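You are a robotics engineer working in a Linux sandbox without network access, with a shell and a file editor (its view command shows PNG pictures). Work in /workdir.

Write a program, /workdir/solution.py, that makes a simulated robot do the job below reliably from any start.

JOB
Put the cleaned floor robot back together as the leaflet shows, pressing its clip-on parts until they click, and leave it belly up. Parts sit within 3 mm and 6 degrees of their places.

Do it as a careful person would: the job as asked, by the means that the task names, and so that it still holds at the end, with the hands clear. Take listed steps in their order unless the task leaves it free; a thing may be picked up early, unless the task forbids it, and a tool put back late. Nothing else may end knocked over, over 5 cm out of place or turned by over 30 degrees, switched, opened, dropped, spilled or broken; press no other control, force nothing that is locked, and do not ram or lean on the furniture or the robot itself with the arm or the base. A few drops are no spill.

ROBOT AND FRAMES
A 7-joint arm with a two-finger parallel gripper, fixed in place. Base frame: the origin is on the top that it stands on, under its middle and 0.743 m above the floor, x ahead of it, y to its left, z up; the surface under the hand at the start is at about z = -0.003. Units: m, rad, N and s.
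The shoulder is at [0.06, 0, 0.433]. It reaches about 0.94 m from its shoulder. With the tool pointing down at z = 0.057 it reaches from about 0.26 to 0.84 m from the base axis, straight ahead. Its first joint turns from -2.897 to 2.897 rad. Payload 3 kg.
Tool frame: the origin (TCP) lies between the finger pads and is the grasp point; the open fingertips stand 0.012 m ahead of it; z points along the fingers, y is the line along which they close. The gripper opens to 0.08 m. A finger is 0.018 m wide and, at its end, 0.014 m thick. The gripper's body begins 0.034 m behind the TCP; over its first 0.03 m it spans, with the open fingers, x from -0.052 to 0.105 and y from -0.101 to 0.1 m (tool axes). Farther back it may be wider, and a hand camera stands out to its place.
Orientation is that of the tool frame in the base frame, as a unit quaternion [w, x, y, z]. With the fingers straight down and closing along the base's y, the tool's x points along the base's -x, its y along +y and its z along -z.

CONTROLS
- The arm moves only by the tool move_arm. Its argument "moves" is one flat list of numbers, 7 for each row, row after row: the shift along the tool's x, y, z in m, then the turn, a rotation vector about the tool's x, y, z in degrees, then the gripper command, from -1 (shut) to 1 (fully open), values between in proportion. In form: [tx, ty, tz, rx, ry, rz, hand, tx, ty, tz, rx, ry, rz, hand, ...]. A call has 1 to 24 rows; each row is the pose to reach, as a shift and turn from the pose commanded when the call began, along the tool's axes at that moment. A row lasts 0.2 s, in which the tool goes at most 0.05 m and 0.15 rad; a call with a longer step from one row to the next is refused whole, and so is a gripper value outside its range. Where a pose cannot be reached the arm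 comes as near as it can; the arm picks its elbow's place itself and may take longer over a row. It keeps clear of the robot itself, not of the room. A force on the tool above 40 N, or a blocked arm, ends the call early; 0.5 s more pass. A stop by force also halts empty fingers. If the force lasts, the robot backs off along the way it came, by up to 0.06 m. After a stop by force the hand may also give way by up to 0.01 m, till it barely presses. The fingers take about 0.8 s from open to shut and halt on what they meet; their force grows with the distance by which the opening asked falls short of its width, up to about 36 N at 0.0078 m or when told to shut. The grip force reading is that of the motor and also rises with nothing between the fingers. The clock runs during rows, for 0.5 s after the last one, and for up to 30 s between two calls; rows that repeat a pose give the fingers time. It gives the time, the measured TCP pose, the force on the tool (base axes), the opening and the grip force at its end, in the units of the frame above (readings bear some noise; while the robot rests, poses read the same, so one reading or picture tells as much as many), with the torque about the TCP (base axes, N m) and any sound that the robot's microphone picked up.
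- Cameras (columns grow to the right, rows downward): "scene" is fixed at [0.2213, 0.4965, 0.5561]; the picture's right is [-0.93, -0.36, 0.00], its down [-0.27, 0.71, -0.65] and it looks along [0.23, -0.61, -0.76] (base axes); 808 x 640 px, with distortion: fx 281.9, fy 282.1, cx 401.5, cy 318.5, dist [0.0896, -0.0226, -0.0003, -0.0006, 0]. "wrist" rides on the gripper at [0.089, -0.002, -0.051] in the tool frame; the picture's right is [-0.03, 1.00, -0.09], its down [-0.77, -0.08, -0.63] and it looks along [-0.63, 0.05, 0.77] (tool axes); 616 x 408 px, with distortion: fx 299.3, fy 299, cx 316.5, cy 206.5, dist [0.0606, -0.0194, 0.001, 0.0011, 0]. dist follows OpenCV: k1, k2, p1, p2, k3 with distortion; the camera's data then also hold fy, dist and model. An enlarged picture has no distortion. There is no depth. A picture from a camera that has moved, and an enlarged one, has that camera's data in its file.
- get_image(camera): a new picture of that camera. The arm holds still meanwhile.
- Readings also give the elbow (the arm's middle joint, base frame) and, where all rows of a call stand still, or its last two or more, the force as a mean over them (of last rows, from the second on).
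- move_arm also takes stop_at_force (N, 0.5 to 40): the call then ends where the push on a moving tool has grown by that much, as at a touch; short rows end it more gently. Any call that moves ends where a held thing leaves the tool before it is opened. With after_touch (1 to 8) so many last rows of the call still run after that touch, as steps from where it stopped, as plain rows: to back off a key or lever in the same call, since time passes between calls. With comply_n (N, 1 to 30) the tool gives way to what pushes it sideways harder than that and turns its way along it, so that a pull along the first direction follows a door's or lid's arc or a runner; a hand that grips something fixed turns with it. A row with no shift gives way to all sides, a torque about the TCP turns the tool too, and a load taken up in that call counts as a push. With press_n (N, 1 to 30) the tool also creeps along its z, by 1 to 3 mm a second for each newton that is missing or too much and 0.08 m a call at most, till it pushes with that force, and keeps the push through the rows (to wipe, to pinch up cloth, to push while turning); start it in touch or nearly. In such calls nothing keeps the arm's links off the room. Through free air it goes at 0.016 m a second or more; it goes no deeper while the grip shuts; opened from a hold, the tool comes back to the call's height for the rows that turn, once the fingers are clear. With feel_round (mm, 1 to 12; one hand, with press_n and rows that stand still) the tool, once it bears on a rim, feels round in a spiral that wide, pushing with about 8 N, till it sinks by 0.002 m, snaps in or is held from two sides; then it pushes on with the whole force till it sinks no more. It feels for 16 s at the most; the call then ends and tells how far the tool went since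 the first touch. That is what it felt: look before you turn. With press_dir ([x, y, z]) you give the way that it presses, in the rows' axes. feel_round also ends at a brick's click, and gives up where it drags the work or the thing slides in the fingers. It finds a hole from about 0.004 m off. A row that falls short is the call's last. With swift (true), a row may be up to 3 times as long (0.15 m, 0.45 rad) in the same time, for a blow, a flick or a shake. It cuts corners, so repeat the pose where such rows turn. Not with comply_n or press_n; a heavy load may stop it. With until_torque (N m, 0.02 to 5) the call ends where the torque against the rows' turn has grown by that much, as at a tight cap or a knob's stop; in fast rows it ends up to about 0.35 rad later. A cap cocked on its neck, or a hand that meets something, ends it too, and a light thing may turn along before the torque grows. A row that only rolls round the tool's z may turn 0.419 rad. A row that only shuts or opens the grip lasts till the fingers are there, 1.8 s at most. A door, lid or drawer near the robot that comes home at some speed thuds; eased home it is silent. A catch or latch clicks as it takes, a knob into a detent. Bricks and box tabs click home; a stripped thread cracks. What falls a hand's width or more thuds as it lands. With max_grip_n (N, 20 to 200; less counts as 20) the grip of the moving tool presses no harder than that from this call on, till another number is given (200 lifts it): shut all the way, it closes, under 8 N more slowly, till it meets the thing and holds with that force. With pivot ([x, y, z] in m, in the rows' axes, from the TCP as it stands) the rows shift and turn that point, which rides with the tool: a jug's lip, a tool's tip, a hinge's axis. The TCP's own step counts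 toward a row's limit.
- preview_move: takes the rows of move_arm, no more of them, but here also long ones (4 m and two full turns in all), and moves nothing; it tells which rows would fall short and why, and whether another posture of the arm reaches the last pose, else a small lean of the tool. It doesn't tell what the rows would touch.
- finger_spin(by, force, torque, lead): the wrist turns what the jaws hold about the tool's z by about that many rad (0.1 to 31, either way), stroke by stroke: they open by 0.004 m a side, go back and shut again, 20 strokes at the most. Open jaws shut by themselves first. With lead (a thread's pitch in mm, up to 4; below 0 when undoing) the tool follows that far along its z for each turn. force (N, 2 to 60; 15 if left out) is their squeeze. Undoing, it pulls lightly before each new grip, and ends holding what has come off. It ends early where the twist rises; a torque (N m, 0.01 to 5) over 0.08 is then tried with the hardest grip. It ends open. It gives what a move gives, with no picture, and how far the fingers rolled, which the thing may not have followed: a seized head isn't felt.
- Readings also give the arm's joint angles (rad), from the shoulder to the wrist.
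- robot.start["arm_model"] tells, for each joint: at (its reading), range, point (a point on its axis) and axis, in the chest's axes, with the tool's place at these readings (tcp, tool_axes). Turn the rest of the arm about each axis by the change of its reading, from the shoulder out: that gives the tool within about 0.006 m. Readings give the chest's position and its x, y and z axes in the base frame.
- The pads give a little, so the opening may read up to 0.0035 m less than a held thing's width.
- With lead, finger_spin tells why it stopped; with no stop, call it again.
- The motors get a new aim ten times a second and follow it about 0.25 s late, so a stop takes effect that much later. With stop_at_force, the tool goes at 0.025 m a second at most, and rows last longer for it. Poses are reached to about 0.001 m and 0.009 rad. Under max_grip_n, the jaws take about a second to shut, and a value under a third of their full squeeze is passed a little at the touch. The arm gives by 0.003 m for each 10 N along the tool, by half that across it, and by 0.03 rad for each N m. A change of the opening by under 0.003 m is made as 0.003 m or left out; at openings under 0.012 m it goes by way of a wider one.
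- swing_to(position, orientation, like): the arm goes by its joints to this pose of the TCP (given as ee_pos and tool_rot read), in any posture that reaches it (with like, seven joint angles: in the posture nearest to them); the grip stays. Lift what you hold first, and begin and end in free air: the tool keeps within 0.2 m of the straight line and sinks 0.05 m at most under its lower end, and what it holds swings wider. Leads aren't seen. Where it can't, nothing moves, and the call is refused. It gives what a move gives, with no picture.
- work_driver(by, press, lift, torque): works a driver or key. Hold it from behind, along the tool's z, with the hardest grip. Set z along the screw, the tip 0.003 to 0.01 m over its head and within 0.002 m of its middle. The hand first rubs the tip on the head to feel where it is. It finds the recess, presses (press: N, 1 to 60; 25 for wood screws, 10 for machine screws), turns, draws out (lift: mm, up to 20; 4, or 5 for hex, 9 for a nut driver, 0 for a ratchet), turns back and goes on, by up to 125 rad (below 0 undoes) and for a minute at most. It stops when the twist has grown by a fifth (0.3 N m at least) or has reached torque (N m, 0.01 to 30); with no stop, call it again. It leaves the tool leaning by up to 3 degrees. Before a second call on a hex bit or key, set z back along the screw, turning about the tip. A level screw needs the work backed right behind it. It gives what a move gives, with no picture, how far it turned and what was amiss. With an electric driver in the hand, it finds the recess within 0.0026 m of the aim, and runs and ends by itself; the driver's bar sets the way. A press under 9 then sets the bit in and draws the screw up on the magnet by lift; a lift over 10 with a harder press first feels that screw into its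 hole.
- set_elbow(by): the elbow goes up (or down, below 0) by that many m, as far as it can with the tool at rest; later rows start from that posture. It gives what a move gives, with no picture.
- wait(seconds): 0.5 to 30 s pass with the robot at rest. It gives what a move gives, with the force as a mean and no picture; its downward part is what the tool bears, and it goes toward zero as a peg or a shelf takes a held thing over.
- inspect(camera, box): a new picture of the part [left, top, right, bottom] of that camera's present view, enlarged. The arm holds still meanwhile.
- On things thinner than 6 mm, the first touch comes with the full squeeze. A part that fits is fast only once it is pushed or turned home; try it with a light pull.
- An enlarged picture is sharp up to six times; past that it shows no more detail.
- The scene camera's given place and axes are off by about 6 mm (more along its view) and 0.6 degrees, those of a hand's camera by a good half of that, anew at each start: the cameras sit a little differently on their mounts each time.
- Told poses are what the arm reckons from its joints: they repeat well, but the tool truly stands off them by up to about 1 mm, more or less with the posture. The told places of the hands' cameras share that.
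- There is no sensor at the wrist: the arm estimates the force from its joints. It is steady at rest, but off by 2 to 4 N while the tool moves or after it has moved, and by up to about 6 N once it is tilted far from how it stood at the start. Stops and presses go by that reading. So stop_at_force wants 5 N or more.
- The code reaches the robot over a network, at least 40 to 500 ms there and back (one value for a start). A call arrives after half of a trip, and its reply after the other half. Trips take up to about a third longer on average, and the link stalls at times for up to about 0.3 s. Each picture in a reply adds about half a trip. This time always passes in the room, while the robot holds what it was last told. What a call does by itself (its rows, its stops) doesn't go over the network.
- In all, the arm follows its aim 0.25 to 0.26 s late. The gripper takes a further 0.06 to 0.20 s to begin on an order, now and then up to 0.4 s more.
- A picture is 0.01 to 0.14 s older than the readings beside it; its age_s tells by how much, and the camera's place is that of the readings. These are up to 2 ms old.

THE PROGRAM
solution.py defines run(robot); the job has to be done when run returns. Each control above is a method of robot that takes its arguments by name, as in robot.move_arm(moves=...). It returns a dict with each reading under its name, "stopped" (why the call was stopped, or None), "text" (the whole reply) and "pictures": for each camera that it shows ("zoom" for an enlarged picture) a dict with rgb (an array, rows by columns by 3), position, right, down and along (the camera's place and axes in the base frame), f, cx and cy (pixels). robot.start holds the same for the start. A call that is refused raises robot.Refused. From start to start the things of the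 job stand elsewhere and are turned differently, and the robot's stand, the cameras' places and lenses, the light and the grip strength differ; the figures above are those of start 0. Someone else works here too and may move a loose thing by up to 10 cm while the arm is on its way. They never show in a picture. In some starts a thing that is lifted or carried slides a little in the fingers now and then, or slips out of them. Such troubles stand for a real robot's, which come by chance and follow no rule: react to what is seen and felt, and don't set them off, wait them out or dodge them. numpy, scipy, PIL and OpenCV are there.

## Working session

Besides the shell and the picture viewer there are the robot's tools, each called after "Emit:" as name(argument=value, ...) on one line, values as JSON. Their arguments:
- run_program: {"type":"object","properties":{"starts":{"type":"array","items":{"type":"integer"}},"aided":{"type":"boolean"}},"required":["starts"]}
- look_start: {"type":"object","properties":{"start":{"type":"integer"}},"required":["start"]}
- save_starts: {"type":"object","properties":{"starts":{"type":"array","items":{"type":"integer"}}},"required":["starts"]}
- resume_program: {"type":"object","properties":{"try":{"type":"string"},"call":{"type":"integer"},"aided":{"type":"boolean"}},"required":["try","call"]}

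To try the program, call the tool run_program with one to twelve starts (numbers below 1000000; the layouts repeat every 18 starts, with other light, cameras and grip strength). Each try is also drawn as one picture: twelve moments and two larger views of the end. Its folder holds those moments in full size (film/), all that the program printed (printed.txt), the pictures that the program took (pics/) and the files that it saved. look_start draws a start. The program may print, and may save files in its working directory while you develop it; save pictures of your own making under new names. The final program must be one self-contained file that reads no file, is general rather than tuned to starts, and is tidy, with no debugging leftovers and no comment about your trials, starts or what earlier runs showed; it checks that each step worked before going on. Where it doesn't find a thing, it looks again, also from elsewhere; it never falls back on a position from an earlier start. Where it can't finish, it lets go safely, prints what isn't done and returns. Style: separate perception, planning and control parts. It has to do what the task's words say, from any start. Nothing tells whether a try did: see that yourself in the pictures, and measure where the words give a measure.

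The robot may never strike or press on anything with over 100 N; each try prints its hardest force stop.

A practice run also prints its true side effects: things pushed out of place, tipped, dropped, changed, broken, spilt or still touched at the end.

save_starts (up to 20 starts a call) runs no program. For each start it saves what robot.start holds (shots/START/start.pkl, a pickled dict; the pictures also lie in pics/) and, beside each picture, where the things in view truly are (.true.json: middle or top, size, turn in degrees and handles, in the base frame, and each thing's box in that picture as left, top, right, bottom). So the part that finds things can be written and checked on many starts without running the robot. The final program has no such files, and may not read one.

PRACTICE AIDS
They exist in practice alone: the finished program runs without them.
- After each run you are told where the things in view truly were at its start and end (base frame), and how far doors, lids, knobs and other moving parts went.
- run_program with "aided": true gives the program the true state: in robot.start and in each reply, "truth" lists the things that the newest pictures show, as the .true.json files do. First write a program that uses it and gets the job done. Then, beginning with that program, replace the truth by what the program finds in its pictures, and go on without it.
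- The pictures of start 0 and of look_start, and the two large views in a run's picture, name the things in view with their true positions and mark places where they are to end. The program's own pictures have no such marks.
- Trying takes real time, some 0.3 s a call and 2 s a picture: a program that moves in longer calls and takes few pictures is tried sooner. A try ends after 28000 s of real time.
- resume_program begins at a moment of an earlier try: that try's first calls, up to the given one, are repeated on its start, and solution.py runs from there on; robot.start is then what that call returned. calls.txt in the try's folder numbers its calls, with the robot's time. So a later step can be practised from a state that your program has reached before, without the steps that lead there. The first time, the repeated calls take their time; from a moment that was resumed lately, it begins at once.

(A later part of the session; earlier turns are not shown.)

```bash
cd /workdir && cat src/f_control.py
```

```text
# ======================================================================================
# Control: the arm and its camera
# ======================================================================================

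class Trouble(Exception):
    """A step did not work out."""


class Dropped(Trouble):
    """The held part left the fingers."""


class Lost(Exception):
    """The job cannot go on."""


class Arm:
    """Moves the tool. `goal` is the pose last commanded, `pose` the one last measured.
    `latched` counts the clicks heard, less the pops of parts coming off again."""
    ROW_TURN, CREEP, GIVE = 0.14, 0.7 * MM, 0.2 * MM

    def __init__(self, robot):
        self.robot, self.latched = robot, 0
        self._read(robot.start)
        self.goal, self.opening = self.pose, self.width

    def _read(self, reply):
        w, x, y, z = reply["tool_rot"]
        self.pose = frame(reply["ee_pos"], Rotation.from_quat((x, y, z, w)).as_matrix())
        self.joints, self.force = np.array(reply["joint angles"]), np.array(reply["contact_force"])
        self.width, self.stopped = reply["width"], reply["stopped"]
        heard = str(reply.get("heard"))
        self.latched += heard.count("snap") + heard.count("click") - heard.count("pop")
        if self.stopped:
            self.goal = self.pose
        if "left the tool" in str(self.stopped):
            raise Dropped("it slipped out of the fingers")

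    def swing(self, stance):
        """Goes to a stance by the joints. Returns False if the robot refuses to."""
        x, y, z, w = Rotation.from_matrix(stance.pose[:3, :3]).as_quat().tolist()
        try:
            self._read(self.robot.swing_to(position=stance.pose[:3, 3].tolist(), orientation=[w, x, y, z],
                                           like=stance.joints.tolist()))
        except self.robot.Refused:
            log("  refusal", str(__import__("sys").exc_info()[1])[:150])  # DEV
            return False
        if self.stopped:
            raise Trouble(f"a swing was stopped ({self.stopped})")
        self.goal = stance.pose
        return True

    def follow(self, poses, **options):
        """Runs through poses, one row each. Returns whether it got to the end."""
        hand = float(np.clip(2 * self.opening / FULL_OPENING - 1, -1, 1))
        for first in range(0, len(poses), 24):
            batch = poses[first:first + 24]
            steps = [inverse(self.goal) @ pose for pose in batch]
            rows = [[*step[:3, 3], *np.degrees(rotation_vector(step[:3, :3])), hand] for step in steps]
            self._read(self.robot.move_arm(moves=np.ravel(rows).tolist(), **options))
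            if self.stopped:
                return False
            self.goal = self.pose if "press_n" in options else batch[-1]
        return True

    def move(self, target, step=0.03, **options):
        """Goes straight to a pose, by rows of at most `step`."""
        change = inverse(self.goal) @ target
        shift, turn = change[:3, 3], rotation_vector(change[:3, :3])
        count = int(max(np.linalg.norm(shift) / step, np.linalg.norm(turn) / self.ROW_TURN)) + 1
        shares = np.arange(1, count + 1) / count
        return self.follow([self.goal @ frame(shift * share, rotation(turn * share)) for share in shares], **options)

    def set_jaws(self, opening, **options):
        if opening != self.opening:
            self.opening = opening
            self.follow([self.goal] * 2, **options)

    def bear_down(self, force):
        """Sinks slowly till something clicks or it pushes with a force, and then eases off.
        It yields to forces from the side, which would jam a part in its seat."""
        idle, latched = self.force, self.latched
        for _ in range(14):
            aside = np.clip(self.GIVE * (self.force - idle)[:2], -MM, MM)
            if not self.move(shifted(self.goal, (*aside, -3 * MM)), self.CREEP,
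                             stop_at_force=float(np.clip(force - self.force[2], 5, force))):
                return
            log("  bears", self.force, (self.pose[:3, 3] - self.goal[:3, 3]) * 1e3)  # DEV
            if self.latched > latched or self.force[2] > force:
                break
        self.move(self.pose, 0.003)

    def feel_round(self):
        """Feels for an opening beneath what it holds, and then eases off."""
        down = (-self.goal[2, :3]).tolist()
        self.follow([self.goal] * 5, press_n=10, press_dir=down, feel_round=3)
        self.follow([self.goal] * 3, press_n=3, press_dir=down)


class Camera:
    """Takes undistorted, enlarged pictures with the camera on the hand."""

    def __init__(self, robot, arm):
        self.robot, self.arm = robot, arm
        self.lens = robot.start["pictures"]["wrist"]
        self.size = np.array(self.lens["rgb"].shape[1::-1])
        self.in_tool = inverse(arm.pose) @ told_pose(self.lens)
        self.mount = np.eye(4)

    def shoot(self, box):
        picture = self.robot.inspect(camera="wrist", box=[int(edge) for edge in box])["pictures"]["zoom"]
        hand = [solid.placed(self.arm.pose) for solid in fingers(self.arm.width) + PALM[:2]]
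        return View(picture, self.mount, hand)

    def tool_pose(self, view):
        """Where the tool was when a picture was taken."""
        return view.told @ inverse(self.in_tool)

    def pixels(self, points):
        """Where points lie in the camera's own, distorted picture."""
        local = transform(inverse(self.arm.pose @ self.in_tool @ self.mount), points)
        flat = np.clip(local[:, :2] / np.maximum(local[:, 2:], 0.01), -1.3, 1.3)
        square, lens = (flat ** 2).sum(1, keepdims=True), self.lens
        bulge = 1 + lens["dist"][0] * square + lens["dist"][1] * square ** 2
        return flat * bulge * lens["f"] + (lens["cx"], lens["cy"])

    def picture_of(self, points, margin=15, widest=450):
        """Views that between them cover these points, as far as the camera sees them."""
        pixels = self.pixels(points)
        low = np.clip(pixels.min(0) - margin, 0, self.size - 60)
        high = np.clip(pixels.max(0) + margin, low + 60, self.size)
        counts = ((high - low) / self.size * self.size[0] / widest).astype(int) + 1
        columns, rows = (np.linspace(a, b, count + 1) for a, b, count in zip(low, high, counts))
        return [self.shoot((left, top, right, bottom))
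                for top, bottom in zip(rows, rows[1:]) for left, right in zip(columns, columns[1:])]

    def panorama(self):
        """Four overlapping views of all that the camera sees."""
        width, height = self.size
        return [self.shoot((left * width, top * height, (left + 0.55) * width, (top + 0.55) * height))
                for top, left in product((0, 0.35), (0, 0.45))]


class Hand:
    """Takes, carries, presses and sets down parts. `held` is the pose of `load` in the tool frame."""
    GENTLE, FIRM, HARD = 12, 28, 36

    def __init__(self, arm, planner):
        self.arm, self.planner, self.world = arm, planner, planner.world
        self.load = self.held = self.gripped = None

    def travel(self, stance):
        """Goes through free air to a stance."""
        if stance is None:
            raise Trouble("a pose is out of reach")
        load = self.load and skin(self.world.solids_of(self.load.kind.shape, self.held), 0.012)
        route = self.planner.route(self.arm.joints, stance, self.arm.width, load, self.load)
        if route is None:
            raise Trouble("there is no clear way")
        while route:
            if self.arm.swing(route[0]):
                route.pop(0)
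            elif np.abs(route[0].joints - self.arm.joints).max() > 0.15:
                log("refused", self.arm.joints, route[0].joints)  # DEV
                route.insert(0, self.planner.stance_at((self.arm.joints + route[0].joints) / 2))
            elif not self.arm.move(route[0].pose) or distance(self.arm.pose, route.pop(0).pose) > 0.004:
                raise Trouble("the arm cannot go that way")

    def tool_for(self, pose):
        """The tool's pose that brings the load to a pose."""
        return pose @ inverse(self.held)

    def take(self, part, grasp):
        """From just above a part: grips and lifts it."""
        arm, world, planned = self.arm, self.world, part.pose @ grasp.entry
        foot = world.foot_of(part.kind, part.pose)
        tips = transform(planned, finger_skin(grasp.opening))[:, 2].min()
        tool = backed_off(planned, np.clip(min(foot, world.body[2, 3]) + 1.5 * MM - tips, 0, 4 * MM))
        arm.set_jaws(grasp.opening)
        if not (arm.move(backed_off(tool, 0.03)) and arm.move(tool, 0.005, stop_at_force=9)):
            raise Trouble("the fingers met something")
        arm.set_jaws(0.0)
        log("gripped", arm.width, grasp.width, arm.force)  # DEV
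        if not -0.0065 < arm.width - grasp.width < 0.004:
            raise Trouble("the jaws did not shut on it")
        self.load, self.held = part, shifted(inverse(grasp.pose), (inverse(arm.pose) @ planned)[:3, 3] * (1, 0, 1))
        self.gripped = arm.width
        arm.move(self.planner.lifted(tool, 0.03 + max(0.0, world.ground_under(part.pose) - foot), grasp.width), 0.01)

    def check_grip(self):
        if self.arm.width < 0.3 * self.gripped:
            raise Dropped("the jaws are empty")

    def release(self, back=Planner.APPROACH):
        arm, self.load = self.arm, None
        arm.set_jaws(min(max(arm.width + 0.007, 0.013), FULL_OPENING))
        arm.move(backed_off(arm.goal, back), 0.012)

    def set_down(self, pose):
        """Lowers the load to a pose till it touches or the hand nearly does, and lets go."""
        arm, tool = self.arm, self.tool_for(pose)
        room = transform(tool, PALM_SKIN)[:, 2].min() - self.world.ground_under(pose) - 0.006
        if distance(arm.pose, tool) > 0.05 or angle_between(arm.pose, tool) > 0.2:
            self.travel(self.planner.stance(self.planner.lifted(tool, 0.03, arm.width), tool))
        if arm.move(shifted(tool, 0.004 * EZ), 0.005, stop_at_force=6):
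            arm.move(shifted(tool, -min(room, 0.014) * EZ), 0.0015, stop_at_force=6)
        log("set down", inverse(tool) @ arm.pose, arm.force)  # DEV
        self.load.pose = arm.pose @ self.held
        self.release()

    def lower_into(self, seat):
        """From above a seat: lowers the load as far as the fingers can follow, and presses it if that is
        all the way. Returns whether it went in, and whether it did so smoothly."""
        arm, world, kind, latched = self.arm, self.world, self.load.kind, self.arm.latched
        lowest = deepest(kind, inverse(self.held), arm.width, world.scale)
        inside, smooth = max(kind.entry - 5, lowest), True

        def sink_to(height, step, **options):
            return arm.move(self.tool_for(world.in_seat(seat, height)), step, **options)

        def above(height):
            log("  at", world.height_of(arm.pose @ self.held), "for", height, arm.force)  # DEV
            return world.height_of(arm.pose @ self.held) > height + 2 and arm.latched == latched

        if not sink_to(max(kind.entry + 3, lowest), 0.005, stop_at_force=10):
            return False, False
        sink_to(inside, 0.001)
        if inside < kind.entry - 3.5 and above(max(inside, kind.home + 2)):
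            arm.feel_round()
            smooth = False
            if above(max(inside, kind.home + 2)):
                return False, False
        way_left = world.height_of(arm.goal @ self.held) - lowest
        if way_left > 1:
            arm.move(shifted(arm.goal, -way_left * MM * world.scale * EZ), 0.003, stop_at_force=self.GENTLE)
        if not kind.clicks or lowest > kind.home + 1:
            return True, smooth
        arm.bear_down(self.FIRM)
        if above(kind.home):
            arm.feel_round()
            arm.bear_down(self.FIRM)
        return not above(kind.home), arm.latched > latched

    def twist_to(self, seat):
        """Turns a load that sits on a peg to the angle of its seat."""
        askew = wrap(yaw_of(inverse(self.world.in_seat(seat, 0)) @ self.arm.pose @ self.held))
        log("askew", np.degrees(askew))  # DEV
        if abs(askew) > 0.035:
            self.arm.move(self.arm.pose @ frame(yaw=askew))

    def push(self, part, seat, force):
        """Presses a part in its seat with the fingertips. Returns the height at which it then sits."""
        arm, world, kind = self.arm, self.world, part.kind
        tool = self.planner.choose_push(part, seat, arm.joints)
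        if tool is None:
            raise Trouble("the fingers cannot get at it")
        lowest = world.in_seat(seat, kind.home) @ tool
        self.travel(self.planner.stance(backed_off(part.pose @ tool, 0.01), lowest))
        arm.set_jaws(kind.push.width * MM * world.scale)
        if not arm.move(backed_off(lowest, -0.006), 0.003, stop_at_force=7):
            arm.bear_down(force)
        height = world.height_of(arm.pose @ inverse(tool))
        log("pushed", kind.name, height - kind.home, arm.force)  # DEV
        part.pose = world.in_seat(seat, max(height, kind.home))
        arm.move(backed_off(arm.goal, 0.03), 0.015)
        return height
```

```bash
cd /workdir && cat src/b_models.py
```

```text
# ======================================================================================
# Models of the kit, in mm at nominal size; one common scale is measured on the body
# ======================================================================================

class Shape:
    """Sampled edges and solids of a rigid thing. Its origin is the middle of its underside.

    A sample has a point, a tangent, the normals of the faces on either side, the radius to
    which the edge is rounded, a side (for a cylinder's outline), a contrast (1 where the
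    inside of a flat outline is the brighter side, -1 the darker, 0 either) and a weight.
    """

    def __init__(self, spacing=2.0):
        self.spacing = spacing
        self.samples = np.zeros((0, 18))
        self.solids = []

    def _add(self, points, tangent, face_a, face_b, radius=0.0, side=0, contrast=0, weight=1.0,
             owner=-1):
        rows = np.zeros((len(points), 18))
        rows[:, 0:3], rows[:, 3:6], rows[:, 6:9], rows[:, 9:12] = points * MM, tangent, face_a, face_b
        rows[:, 12:] = radius * MM, side, contrast, weight * self.spacing, owner, len(self.samples)
        self.samples = np.vstack([self.samples, rows])

    def line(self, start, end, face_a=EZ, face_b=EZ, **traits):
        start, end = np.array(start, float), np.array(end, float)
        count = int((np.linalg.norm(end - start) - 1) / self.spacing)
        if count > 0:
            along = (np.arange(count) - (count - 1) / 2)[:, None] * self.spacing
            tangent = unit(end - start)
            self._add((start + end) / 2 + along * tangent, tangent, face_a, face_b, **traits)
        return self

    def outline(self, corners, z, **traits):
        """A flat, closed polygon, given anticlockwise."""
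        for a, b in zip(corners, corners[1:] + corners[:1]):
            self.line((*a, z), (*b, z), **traits)
        return self

    def rectangle(self, centre, size, **traits):
        (x, y, z), w, h = centre, size[0] / 2, size[1] / 2
        corners = [(x - w, y - h), (x + w, y - h), (x + w, y + h), (x - w, y + h)]
        return self.outline(corners, z, **traits)

    def _spokes(self, radius, axes):
        count = max(10, int(2 * np.pi * radius / self.spacing))
        angle = (np.arange(count)[:, None] + 0.5) * 2 * np.pi / count
        return np.cos(angle) * axes[:, 0] + np.sin(angle) * axes[:, 1]

    def circle(self, centre, radius, face=EZ, **traits):
        out = self._spokes(radius, rotation(swing(EZ, face)))
        self._add(centre + out * radius, np.cross(face, out), face, face, **traits)
        return self

    def box(self, centre, size, radius=0.0, yaw=0.0, weight=1.0):
        axes = rotation(EZ * yaw).T
        core = axes * (np.array(size)[:, None] / 2 - radius)
        for k, a, b in product(range(3), (-1, 1), (-1, 1)):
            i, j = (k + 1) % 3, (k + 2) % 3
            middle = centre + a * core[i] + b * core[j]
            self.line(middle - core[k], middle + core[k], a * axes[i], b * axes[j],
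                      radius=radius, weight=weight, owner=len(self.solids))
        self.solids.append(Solid(frame(np.array(centre) * MM, yaw=yaw), np.array(size) * MM / 2))
        return self

    def cylinder(self, centre, axis, diameter, length, radius=0.0, weight=1.0, flank=1.0):
        axes = rotation(swing(EZ, axis))
        out = self._spokes(diameter / 2, axes)
        reach = axis * (length / 2 - radius)
        for end in (-1, 1):
            self._add(centre + end * reach + out * (diameter / 2 - radius), np.cross(axis, out),
                      out, end * axis, radius=radius, weight=weight, owner=len(self.solids))
            self.line(centre - reach, centre + reach, radius=diameter / 2, side=end,
                      weight=weight * flank, owner=len(self.solids))
        half = np.array([diameter, diameter, length]) * MM / 2
        self.solids.append(Solid(frame(np.array(centre) * MM, axes), half, True))
        return self

    def dome(self, centre, radius, weight=1.0):
        out = self._spokes(radius, np.eye(3))
        self._add(centre + 0 * out, np.cross(EZ, out), out, EZ, radius=radius, weight=weight,
                  owner=len(self.solids))
        self.solids.append(Solid(frame(np.array(centre) * MM), np.full(3, 0.8 * radius * MM), True))
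        return self

    @cached_property
    def extent(self):
        """Points all over the shape."""
        return np.vstack([skin(self.solids, 0.005), self.samples[:, :3]])

    @cached_property
    def core(self):
        return self.extent[:, 2].max() / 2 * EZ

    @cached_property
    def mass_centre(self):
        return np.average([solid.pose[:3, 3] for solid in self.solids], 0, [solid.half.prod() for solid in self.solids])

    def seen_from(self, eye):
        """Visible samples for an eye in this shape's frame: their indices, points and weights."""
        rows = self.samples
        points, tangent, face_a, face_b = rows[:, 0:3], rows[:, 3:6], rows[:, 6:9], rows[:, 9:12]
        radius, side, _, weight, owner = rows[:, 12:17].T
        sight = eye - points
        across = np.cross(tangent, sight)
        clear = np.linalg.norm(across, axis=1) > 1.5 * radius
        away = np.where(clear, np.linalg.norm(across, axis=1), 1.0)
        sees_a, sees_b = (sight * face_a).sum(1) > 0, (sight * face_b).sum(1) > 0
        outward = np.where(side != 0, side, np.sign((across * (face_a + face_b)).sum(1)))
        crease = sees_a & sees_b & (side == 0)
        grazing = unit(across) * (outward / np.sqrt(1 - (radius / away) ** 2))[:, None]
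        points = points + radius[:, None] * np.where(crease[:, None], unit(face_a + face_b), grazing)
        weight = np.where(crease, weight / (1 + (radius / (0.5 * MM)) ** 2), weight)
        visible = (sees_a | sees_b | (side != 0)) & (weight > 0) & clear
        for k, solid in enumerate(self.solids):
            visible &= (owner == k) | ~solid.hides(points, eye, -0.15 * MM)
        index = np.flatnonzero(visible)
        return index, points[index], weight[index]


DECK, ROLLER_AXLE, MAT = 66.0, 16.0, 8.0
BAYS = [(-126.2, 12, 32, 84, 22), (126.2, 12, 32, 84, 22), (0, -70.1, 77, 39, 25), (0, -70.1, 28, 69, 40),
        (0, 82, 111, 51, 30), (0, 12, 152, 62, 38), (0, -70.1, 95, 75, 62), (0, 12, 159, 75, 62)]
LEAFLET_LEAN, BLACK_PICTURES = rotation(EX * np.pi / 3), ((-158, 229), (25, 52), (141, 52))


def body_shape():
    shape = Shape(spacing=3.0)
    shape.rectangle((0, 82, DECK), (110.8, 50.9))
    shape.rectangle((0, 12, DECK), (159.0, 74.9))
    shape.rectangle((0, 12, DECK - 3), (152, 61.9), contrast=-1)
    shape.rectangle((0, -70.1, DECK), (94.9, 74.9))
    half = [(13.9, -104.6), (13.9, -89.5), (38.4, -89.5), (38.4, -50.7), (13.9, -50.7), (13.9, -35.7)]
    shape.outline(half + [(-x, y) for x, y in half[::-1]], DECK - 3, contrast=-1)
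    shape.rectangle((98.2, 98.1, DECK + 0.2), (50.3, 32.4), contrast=1)
    shape.circle((0, -127.3, DECK), 14.4)
    for side in (-1, 1):
        shape.rectangle((side * 126.2, 12, DECK), (31.8, 83.8))
        shape.rectangle((side * 93.1, 12, DECK), (17.8, 30.8))
        shape.rectangle((side * 34, -128.2, DECK + 0.6), (16.3, 20.3))
        shape.circle((side * 108.1, -104.2, DECK + 1.3), 13)
        for x, y in ((130.1, 76.1), (68, 64.1), (62.1, -44.1), (130.2, -62.1)):
            shape.circle((side * x, y, DECK + 0.4), 2.9, weight=0.5)
        shape.circle((side * 108.1, -104.2, DECK + 11.2), 2.9, weight=0.5)
        shape.circle((side * 60, 129.1, DECK + 8), 2.9, weight=0.5)
    return shape


def body_hull():
    """The body as an obstacle: a square with round corners, its bays and its pegs."""
    shape = Shape().box((0, 0, DECK / 2), (300, 170, DECK)).box((0, 0, DECK / 2), (170, 300, DECK))
    for x, y in product((-85, 85), repeat=2):
        shape.cylinder((x, y, DECK / 2), EZ, 130, DECK)
    bays = [block((x - length / 2, x + length / 2), (y - width / 2, y + width / 2), (floor, DECK + 8))
            for x, y, length, width, floor in BAYS]
    shape.solids = [Hollowed(shape.solids, bays)]
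    for side in (-1, 1):
        shape.cylinder((side * 108.1, -104.2, DECK + 5.6), EZ, 6, 11.2)
        shape.cylinder((side * 60, 129.1, DECK + 4), EZ, 6, 8)
    return shape


def leaflet_shape():
    """An A3 sheet that leans back on a prop. Its origin is the middle of its lower edge."""
    top, front, half = 297 * LEAFLET_LEAN[:, 1], LEAFLET_LEAN[:, 2], 210 * EX
    shape = Shape(6.0).line(-half, half, front, -EZ).line(top + half, top - half, front, EZ, weight=3)
    shape.line(half, half + top, front, EX).line(top - half, -half, front, -EX)
    shape.solids = [block((-210, 210), (0, 297), (-10, -1)).placed(frame(axes=LEAFLET_LEAN)),
                    block((-210, 210), (100, 190), (5, 130)), block((-210, 210), (150, 170), (130, 245))]
    return shape


def battery_shape():
    return Shape().box((0, 0, 19), (76, 38, 38), 2.5).rectangle((0, 0, 38), (52.5, 23.5), contrast=1)


def cover_shape():
    return Shape().box((0, 0, 1.5), (94, 74, 3), 0.7).box((0, 0, 9), (40, 12, 12), 2)


def roller_shape():
    shape = Shape().cylinder((0, 0, ROLLER_AXLE), EX, 26, 146, 1, flank=0.2)
    for end in (-1, 1):
        shape.cylinder((end * 86.25, 0, ROLLER_AXLE), EX, 7, 26.5, weight=2)
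    return shape


def clip_shape():
    shape = Shape(1.0).box((0, 0, 9), (30, 17, 18), 1.2)
    for x in (-6, 0, 6):
        shape.rectangle((x, 0, 18.2), (1.4, 12), weight=0.4)
    return shape


def guard_shape():
    shape = Shape().box((0, 0, 17.3), (14, 32, 11.4), 2).box((0, 0, 10.6), (16, 62, 2), 0.3, weight=0.5)
    for side in (-1, 1):
        shape.box((0, side * 33.5, 5.25), (158, 7, 10.5), 0.6)
        shape.box((side * 77, 0, 5.25), (4.2, 60, 10.5), 0.6)
        shape.box((side * 42, 0, 10.6), (4, 62, 2), 0.3, weight=0.5)
    return shape


def wheel_shape():
    shape = Shape().box((0, 0, 22), (82.9, 30.9, 44), 1.7)
    return shape.cylinder((0, 0, 34), EY, 63, 18, 1, weight=0.3, flank=0)


def dust_box_shape():
    shape = Shape().box((0, 0, 23), (110, 50, 46), 0.3)
    shape.solids = [block((-55, 55), (-25, 25), (0, 3))]
    for side in (-1, 1):
        shape.solids += [block((side * 52.2, side * 55), (-25, 25), (0, 46)), block((-55, 55), (side * 22.2, side * 25), (0, 46))]
    return shape.rectangle((0, 0, 46), (104.4, 44.4))


def mesh_shape():
    shape = Shape().box((0, 0, 2.4), (102, 42, 4.8), 0.8).box((0, 0, 11.5), (32, 8, 13), 1.5)
    return shape.rectangle((0, 0, 4.8), (94, 34))


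def filter_shape():
    shape = Shape().box((0, 0, 11.1), (110, 50, 9.8), 1.1).box((0, 0, 3), (103, 43, 6), 0.5, weight=0.5)
    return shape.rectangle((0, 0, 16.7), (101.4, 42), contrast=1, weight=0.5)


def mop_shape():
    return Shape().box((0, 0, 10), (189.5, 31.5, 12), 2.4).box((0, 0, 5.4), (190, 32, 10.8), weight=0.3)


def side_brush_shape():
    shape = Shape(1.0).cylinder((0, 0, 13), EZ, 24, 5.6, 1.3).cylinder((0, 0, 5.2), EZ, 24, 10.4)
    for yaw in np.radians([0, 120, 240]):
        turn = rotation(EZ * yaw)
        shape.box(turn @ (18, 0, 5.6), (16, 5, 3.6), 0.8, yaw)
        for side in (-1, 1):
            ends = [turn @ (28, -side * 0.9, 5.5), turn @ (50, -side * 3.6, 5.5)]
            shape.line(*ends[::side], weight=0.3, contrast=-1).line(*ends[::-side], -EZ, -EZ, weight=0.3, contrast=-1)
    return shape.circle((0, 0, 1), 4.2, -EZ, weight=2, contrast=-1, owner=1)


def caster_shape():
    shape = Shape(1.0).cylinder((0, 0, 12), EZ, 27.8, 24, 2)
    return shape.circle((0, 0, 32.4), 5, weight=0.5).dome((0, 0, 22.5), 11, 0.5)


@dataclass
class Paint:
    """A part's colour at the spots of a small grid: ranges of hue, saturation and brightness."""
    xs: tuple
    ys: tuple
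    z: float
    hue: tuple = (0, 360)
    saturation: tuple = (0, 0.12)
    brightness: tuple = (0.65, 3)


@dataclass
class Grip:
    """Where the fingers go on a part: the direction in which they close, the width between them,
    the height of their tips and the places (x, y) that will do.
    A grip that cannot seat the part serves to fetch it from an awkward spot."""
    closing: float
    width: float
    tip: float
    places: tuple = ((0, 0),)
    seats: bool = True


@dataclass
class Handle:
    """Where the fingers can take a part that has tumbled: the axis along which they close, the width
    between them and a grid of points to close on."""
    axis: np.ndarray
    width: float
    xs: tuple
    ys: tuple
    zs: tuple


@dataclass(eq=False)
class Kind:
    """A kind of part, coloured `top` from above and `flank` otherwise. `seats` are its places
    (x, y, turn) in the body. Its underside is at `entry` as it meets the rim of its seat and at `home`
    once it sits; gripping fingers have to stay above `floor`. `push` is where fingertips press it home.
    It `spins` if its seat does not fix its angle; `period` is the turn after which its shape is the same."""
    name: str
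    shape: Shape
    top: Paint
    flank: Paint
    seats: list
    entry: float
    home: float
    floor: float
    push: Grip
    grips: list
    handles: list
    clicks: bool = False
    spins: bool = False
    period: float = np.pi


ALONG, ACROSS = 0.0, np.pi / 2
OFF_CENTRE = ((20, 0), (-20, 0), (40, 0), (-40, 0))
BLUE, GREEN, ORANGE, YELLOW = (188, 240), (90, 160), (12, 40), (44, 68)
BLACK, GREY, WHITE = (0, 0.75), (0.8, 1.15), (1.1, 3)
BODY, BODY_HULL, LEAFLET = body_shape(), body_hull(), leaflet_shape()

BATTERY = Kind(
    "battery pack", battery_shape(),
    top=Paint((-31, 31), (-10, 0, 10), 38, BLUE, (0.1, 1)), flank=Paint((-31, 31), (0,), 19, BLUE, (0.1, 1), (0.4, 3)),
    seats=[(0, -70.1, 0)], entry=63, home=25, floor=63, push=Grip(ALONG, 0, 37),
    grips=[Grip(ACROSS, 38, 24), Grip(ALONG, 76, 24), Grip(ACROSS, 38, 24, OFF_CENTRE[:2], seats=False),
           Grip(ALONG, 76, 27, ((0, 10), (0, -10)), seats=False)],
    handles=[Handle(EX, 76, (0,), (-8, 8), (11, 27)), Handle(EY, 38, (-24, 0, 24), (0,), (11, 27)),
             Handle(EZ, 38, (-24, 0, 24), (-8, 8), (19,))])
COVER = Kind(
    "battery cover", cover_shape(),
    top=Paint((-35, 0, 35), (-24, 24), 3, GREEN, (0.04, 0.25)), flank=Paint((-20, 20), (0,), 1.5, GREEN, (0.04, 0.25), (0.4, 3)),
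    seats=[(0, -70.1, 0)], entry=66, home=63, floor=66, push=Grip(ALONG, 0, 15), clicks=True,
    grips=[Grip(ACROSS, 12, 5), Grip(ALONG, 40, 5)],
    handles=[Handle(EY, 74, (-38, 0, 38), (0,), (1.5,)), Handle(EZ, 3, (-36, 36), (-26, 0, 26), (1.5,))])
ROLLER = Kind(
    "brush roller", roller_shape(),
    top=Paint((-60, -30, 0, 30, 60), (-5, 5), 27, ORANGE, (0.4, 2)), flank=Paint((-50, 0, 50), (0,), 16, ORANGE, (0.4, 2)),
    seats=[(0, 12, 0)], entry=53.5, home=41, floor=63, push=Grip(ALONG, 0, 31),
    grips=[Grip(ACROSS, 31, 8.5), Grip(ACROSS, 31, 10, OFF_CENTRE, seats=False),
           Grip(ACROSS, 7, 11.5, ((88, 0), (-88, 0)), seats=False)],
    handles=[Handle(EY, 31, (-55, 0, 55), (0,), (16,))])
CLIP = Kind(
    "axle clip", clip_shape(),
    top=Paint((-8, 0, 8), (-2, 2), 18, YELLOW, (0.28, 2), (0.9, 3)), flank=Paint((-8, 0, 8), (0,), 9, YELLOW, (0.28, 2)),
    seats=[(-93.1, 12, ACROSS), (93.1, 12, ACROSS)], entry=66, home=60, floor=66, push=Grip(ALONG, 0, 18), clicks=True,
    grips=[Grip(ALONG, 30, 8), Grip(ACROSS, 17, 5, seats=False)],
    handles=[Handle(EX, 30, (0,), (-3, 3), (6, 12)), Handle(EY, 17, (-8, 0, 8), (0,), (6, 12))])
GUARD = Kind(
    "brush guard", guard_shape(),
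    top=Paint((0,), (-9, 0, 9), 23, ORANGE, (0.3, 2)), flank=Paint((-60, -20, 20, 60), (-33.5, 33.5), 5),
    seats=[(0, 12, 0)], entry=66, home=63, floor=66, push=Grip(ACROSS, 0, 23), clicks=True,
    grips=[Grip(ALONG, 14, 13.6), Grip(ACROSS, 32, 13.6), Grip(ALONG, 4.2, 2.5, ((77, 0), (-77, 0)), seats=False),
           Grip(ACROSS, 7, 2.5, tuple(product((-59, -24, 24, 59), (-33.5, 33.5))), seats=False)],
    handles=[Handle(EY, 74, (-65, 0, 65), (0,), (5,)), Handle(EZ, 10.5, (-60, 60), (-33.5, 33.5), (5.25,))])
WHEEL = Kind(
    "wheel module", wheel_shape(),
    top=Paint((-35, 0, 35), (-9, 9), 44, saturation=(0, 0.2), brightness=BLACK),
    flank=Paint((-25, 0, 25), (0,), 22, saturation=(0, 0.2), brightness=BLACK),
    seats=[(-126.2, 12, ACROSS), (126.2, 12, ACROSS)], entry=66, home=22, floor=78, push=Grip(ACROSS, 0, 66), clicks=True,
    grips=[Grip(ACROSS, 18, 48)],
    handles=[Handle(EY, 30.9, (-28, 0, 28), (0,), (10, 32)), Handle(EZ, 65.5, (0,), (-3, 3), (32.75,))])
DUST_BOX = Kind(
    "dust box", dust_box_shape(),
    top=Paint((-35, 0, 35), (-10, 10), 25, brightness=GREY), flank=Paint((-35, 0, 35), (0,), 23),
    seats=[(0, 82, 0)], entry=66, home=30, floor=75, push=Grip(ACROSS, 41, 46.5),
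    grips=[Grip(ACROSS, 50, 30), Grip(ACROSS, 50, 30, OFF_CENTRE, seats=False),
           Grip(ALONG, 2.8, 32, ((53.6, 0), (-53.6, 0)), seats=False)],
    handles=[Handle(EY, 50, (-42, 0, 42), (0,), (10, 36)), Handle(EZ, 46, (-50, 50), (-20, 20), (23,))])
MESH = Kind(
    "mesh screen", mesh_shape(),
    top=Paint((-10, 0, 10), (0,), 17, ORANGE, (0.2, 2)), flank=Paint((-30, 0, 30), (-19, 19), 2.4, ORANGE, (0.2, 2)),
    seats=[(0, 82, 0)], entry=76, home=50, floor=76, push=Grip(ALONG, 0, 19.5),
    grips=[Grip(ALONG, 32, 7), Grip(ACROSS, 8, 7)],
    handles=[Handle(EY, 42, (-40, 0, 40), (0,), (2.4,)), Handle(EZ, 4.8, (-42, 42), (-14, 14), (2.4,))])
FILTER = Kind(
    "pleated filter", filter_shape(),
    top=Paint((-40, 0, 40), (-12, 12), 17, brightness=WHITE), flank=Paint((-30, 0, 30), (0,), 2, brightness=BLACK),
    seats=[(0, 82, 0)], entry=76, home=70, floor=76, push=Grip(ACROSS, 43, 17.4),
    grips=[Grip(ACROSS, 50, 6), Grip(ACROSS, 50, 6, OFF_CENTRE, seats=False)],
    handles=[Handle(EY, 50, (-42, 0, 42), (0,), (11,)), Handle(EZ, 16.7, (-42, 42), (-14, 14), (8.3,))])
MOP = Kind(
    "mop plate", mop_shape(),
    top=Paint((-80, -40, 0, 40, 80), (-6, 6), 16, BLUE, (0.22, 0.5)), flank=Paint((-80, -30, 30, 80), (0,), 1, brightness=(0, 3)),
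    seats=[(0, 129.1, 0)], entry=74, home=66, floor=67, push=Grip(ALONG, 0, 16), clicks=True,
    grips=[Grip(ACROSS, 32, 4, ((70, 0), (-70, 0))), Grip(ACROSS, 32, 4, ((0, 0), *OFF_CENTRE), seats=False)],
    handles=[Handle(EY, 32, (-80, 0, 80), (0,), (5, 11)), Handle(EZ, 16, (-80, 80), (-6, 6), (8,))])
SIDE_BRUSH = Kind(
    "side brush", side_brush_shape(),
    top=Paint((-4, 4), (-4, 4), 16, brightness=WHITE), flank=Paint((-6, 6), (-6, 6), 1),
    seats=[(-108.1, -104.2, 0), (108.1, -104.2, 0)], entry=77.2, home=67.3, floor=67.3, push=Grip(ALONG, 0, 16),
    clicks=True, spins=True, period=2 * np.pi / 3,
    grips=[Grip(np.radians(turn), 24, 8.8, seats=turn % 60 == 30) for turn in range(30, 210, 20)],
    handles=[Handle(rotation(EZ * turn) @ EY, width, (out * np.cos(turn),), (out * np.sin(turn),), heights)
             for turn in np.radians([0, 120, 240]) for width, out, heights in ((24, 0, (4, 8, 12)), (5, 23, (5.6,)))])
CASTER = Kind(
    "ball caster", caster_shape(),
    top=Paint((-3, 3), (-3, 3), 30, brightness=WHITE), flank=Paint((-4, 4), (-4, 4), 12),
    seats=[(0, -127.3, 0)], entry=66, home=54, floor=67, push=Grip(ALONG, 0, 32.4), clicks=True, period=np.pi / 6,
    grips=[Grip(turn, 27.8, 14.8) for turn in np.radians(range(0, 180, 30))],
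    handles=[Handle(EY, 27.8, (0,), (0,), (8, 16))])

LEAFLET_ORDER = [BATTERY, COVER, ROLLER, CLIP, GUARD, WHEEL, DUST_BOX, MESH, FILTER, MOP, SIDE_BRUSH, CASTER]


@dataclass(eq=False)
class Part:
    """A part, with the seat that it is home in, if any, and the grasps that have failed on it."""
    kind: Kind
    pose: np.ndarray
    seat: tuple = None
    mishaps: list = field(default_factory=list)


class World:
    """What is known of the bench. Parts of the kinds in `tumbled` may lie anywhere and any way up."""
    STAND = [block((-210, 152), (-128, 218), (82, 102)),
             Solid(frame((0, 0, 0.04)), np.array([0.122, 0.122, 0.05]), True),
             Solid(frame((0.06, 0, 0.32)), np.array([0.085, 0.085, 0.22]), True),
             Solid(frame((-0.155, 0.175, 0.6)), np.array([0.04, 0.04, 0.5]), True)]

    def __init__(self):
        self.body, self.scale = np.eye(4), 1.0
        self.parts, self.leaflet, self.heaps = [], [], []
        self.bench, self.tumbled = None, set()

    def in_body(self, x, y, z, yaw=0.0):
        return self.body @ frame(np.array([x, y, z]) * MM * self.scale, yaw=yaw)

    def in_seat(self, seat, height):
        return self.in_body(*seat[:2], height, seat[2])

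    def height_of(self, pose):
        """How high a pose is in the body, in the models' mm."""
        return (inverse(self.body) @ pose)[2, 3] / self.scale / MM

    def over_body(self, pose):
        return self.hull()[0].distance_from(np.r_[pose[:2, 3], self.body[2, 3] + 0.01]) < 0

    def ground_under(self, pose):
        """The height of the mat or the deck beneath a pose."""
        return self.body[2, 3] + DECK * MM * self.scale * self.over_body(pose)

    def core_of(self, kind, pose):
        return transform(pose, kind.shape.core * self.scale)

    def foot_of(self, kind, pose):
        """The height of what a part at this pose lies on."""
        return pose[2, 3] if tilt_of(pose) < 0.25 else transform(pose, kind.shape.extent * self.scale)[:, 2].min()

    def has_room(self, kind, pose, *without):
        """Whether nothing known lies where a part of this kind would."""
        spine = transform(pose, np.outer((-0.6, 0, 0.6), kind.shape.solids[0].half[0] * EX) + 0.009 * EZ)
        twins = [self.core_of(kind, part.pose) for part in self.parts if part.kind is kind and part not in without]
        return (clearance(spine, self.around(*without)) > (-0.004 if kind in self.tumbled else 0.005)
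                and all(np.linalg.norm(twin - self.core_of(kind, pose)) > 0.014 for twin in twins))

    def move_body(self, pose):
        for part in self.parts:
            if part.seat:
                part.pose = pose @ inverse(self.body) @ part.pose
        self.body = pose

    def loose(self, kind):
        return [part for part in self.parts if part.kind is kind and not part.seat]

    def free_seats(self, kind):
        taken = [part.seat[:2] for part in self.parts if part.kind is kind and part.seat]
        return [seat for seat in kind.seats if seat[:2] not in taken]

    def seat_under(self, kind, pose):
        """The free seat, if any, that a part at this pose has entered."""
        for x, y, yaw in self.free_seats(kind):
            offset = inverse(self.in_body(x, y, kind.entry, yaw)) @ pose
            askew = wrap(yaw_of(offset), 2 * np.pi if kind is ROLLER else kind.period)
            if np.hypot(*offset[:2, 3]) < 0.004 and offset[2, 3] < 0 and tilt_of(offset) < 0.12:
                if abs(askew) < 0.07 or kind is CASTER:
                    return x, y, yaw + yaw_of(offset) - askew
        return None

    def lacks(self, kind):
        return len(self.loose(kind)) < len(self.free_seats(kind))

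    def solids_of(self, shape, pose):
        return [solid.placed(pose, self.scale) for solid in shape.solids]

    def corners_of(self, shape, pose):
        return np.vstack([solid.corners() for solid in self.solids_of(shape, pose)])

    def footprint(self, shape, pose):
        return cv2.convexHull(self.corners_of(shape, pose)[:, :2].astype(np.float32))

    def tall(self):
        return self.STAND + self.leaflet

    def kit(self, *without):
        """The solids of the parts."""
        return [solid for part in self.parts if part not in without
                for solid in self.solids_of(part.kind.shape, part.pose)]

    def hull(self):
        return self.solids_of(BODY_HULL, self.body)

    def around(self, *parts):
        """The solids of all rigid things but these parts."""
        return self.tall() + self.hull() + self.kit(*parts)
```

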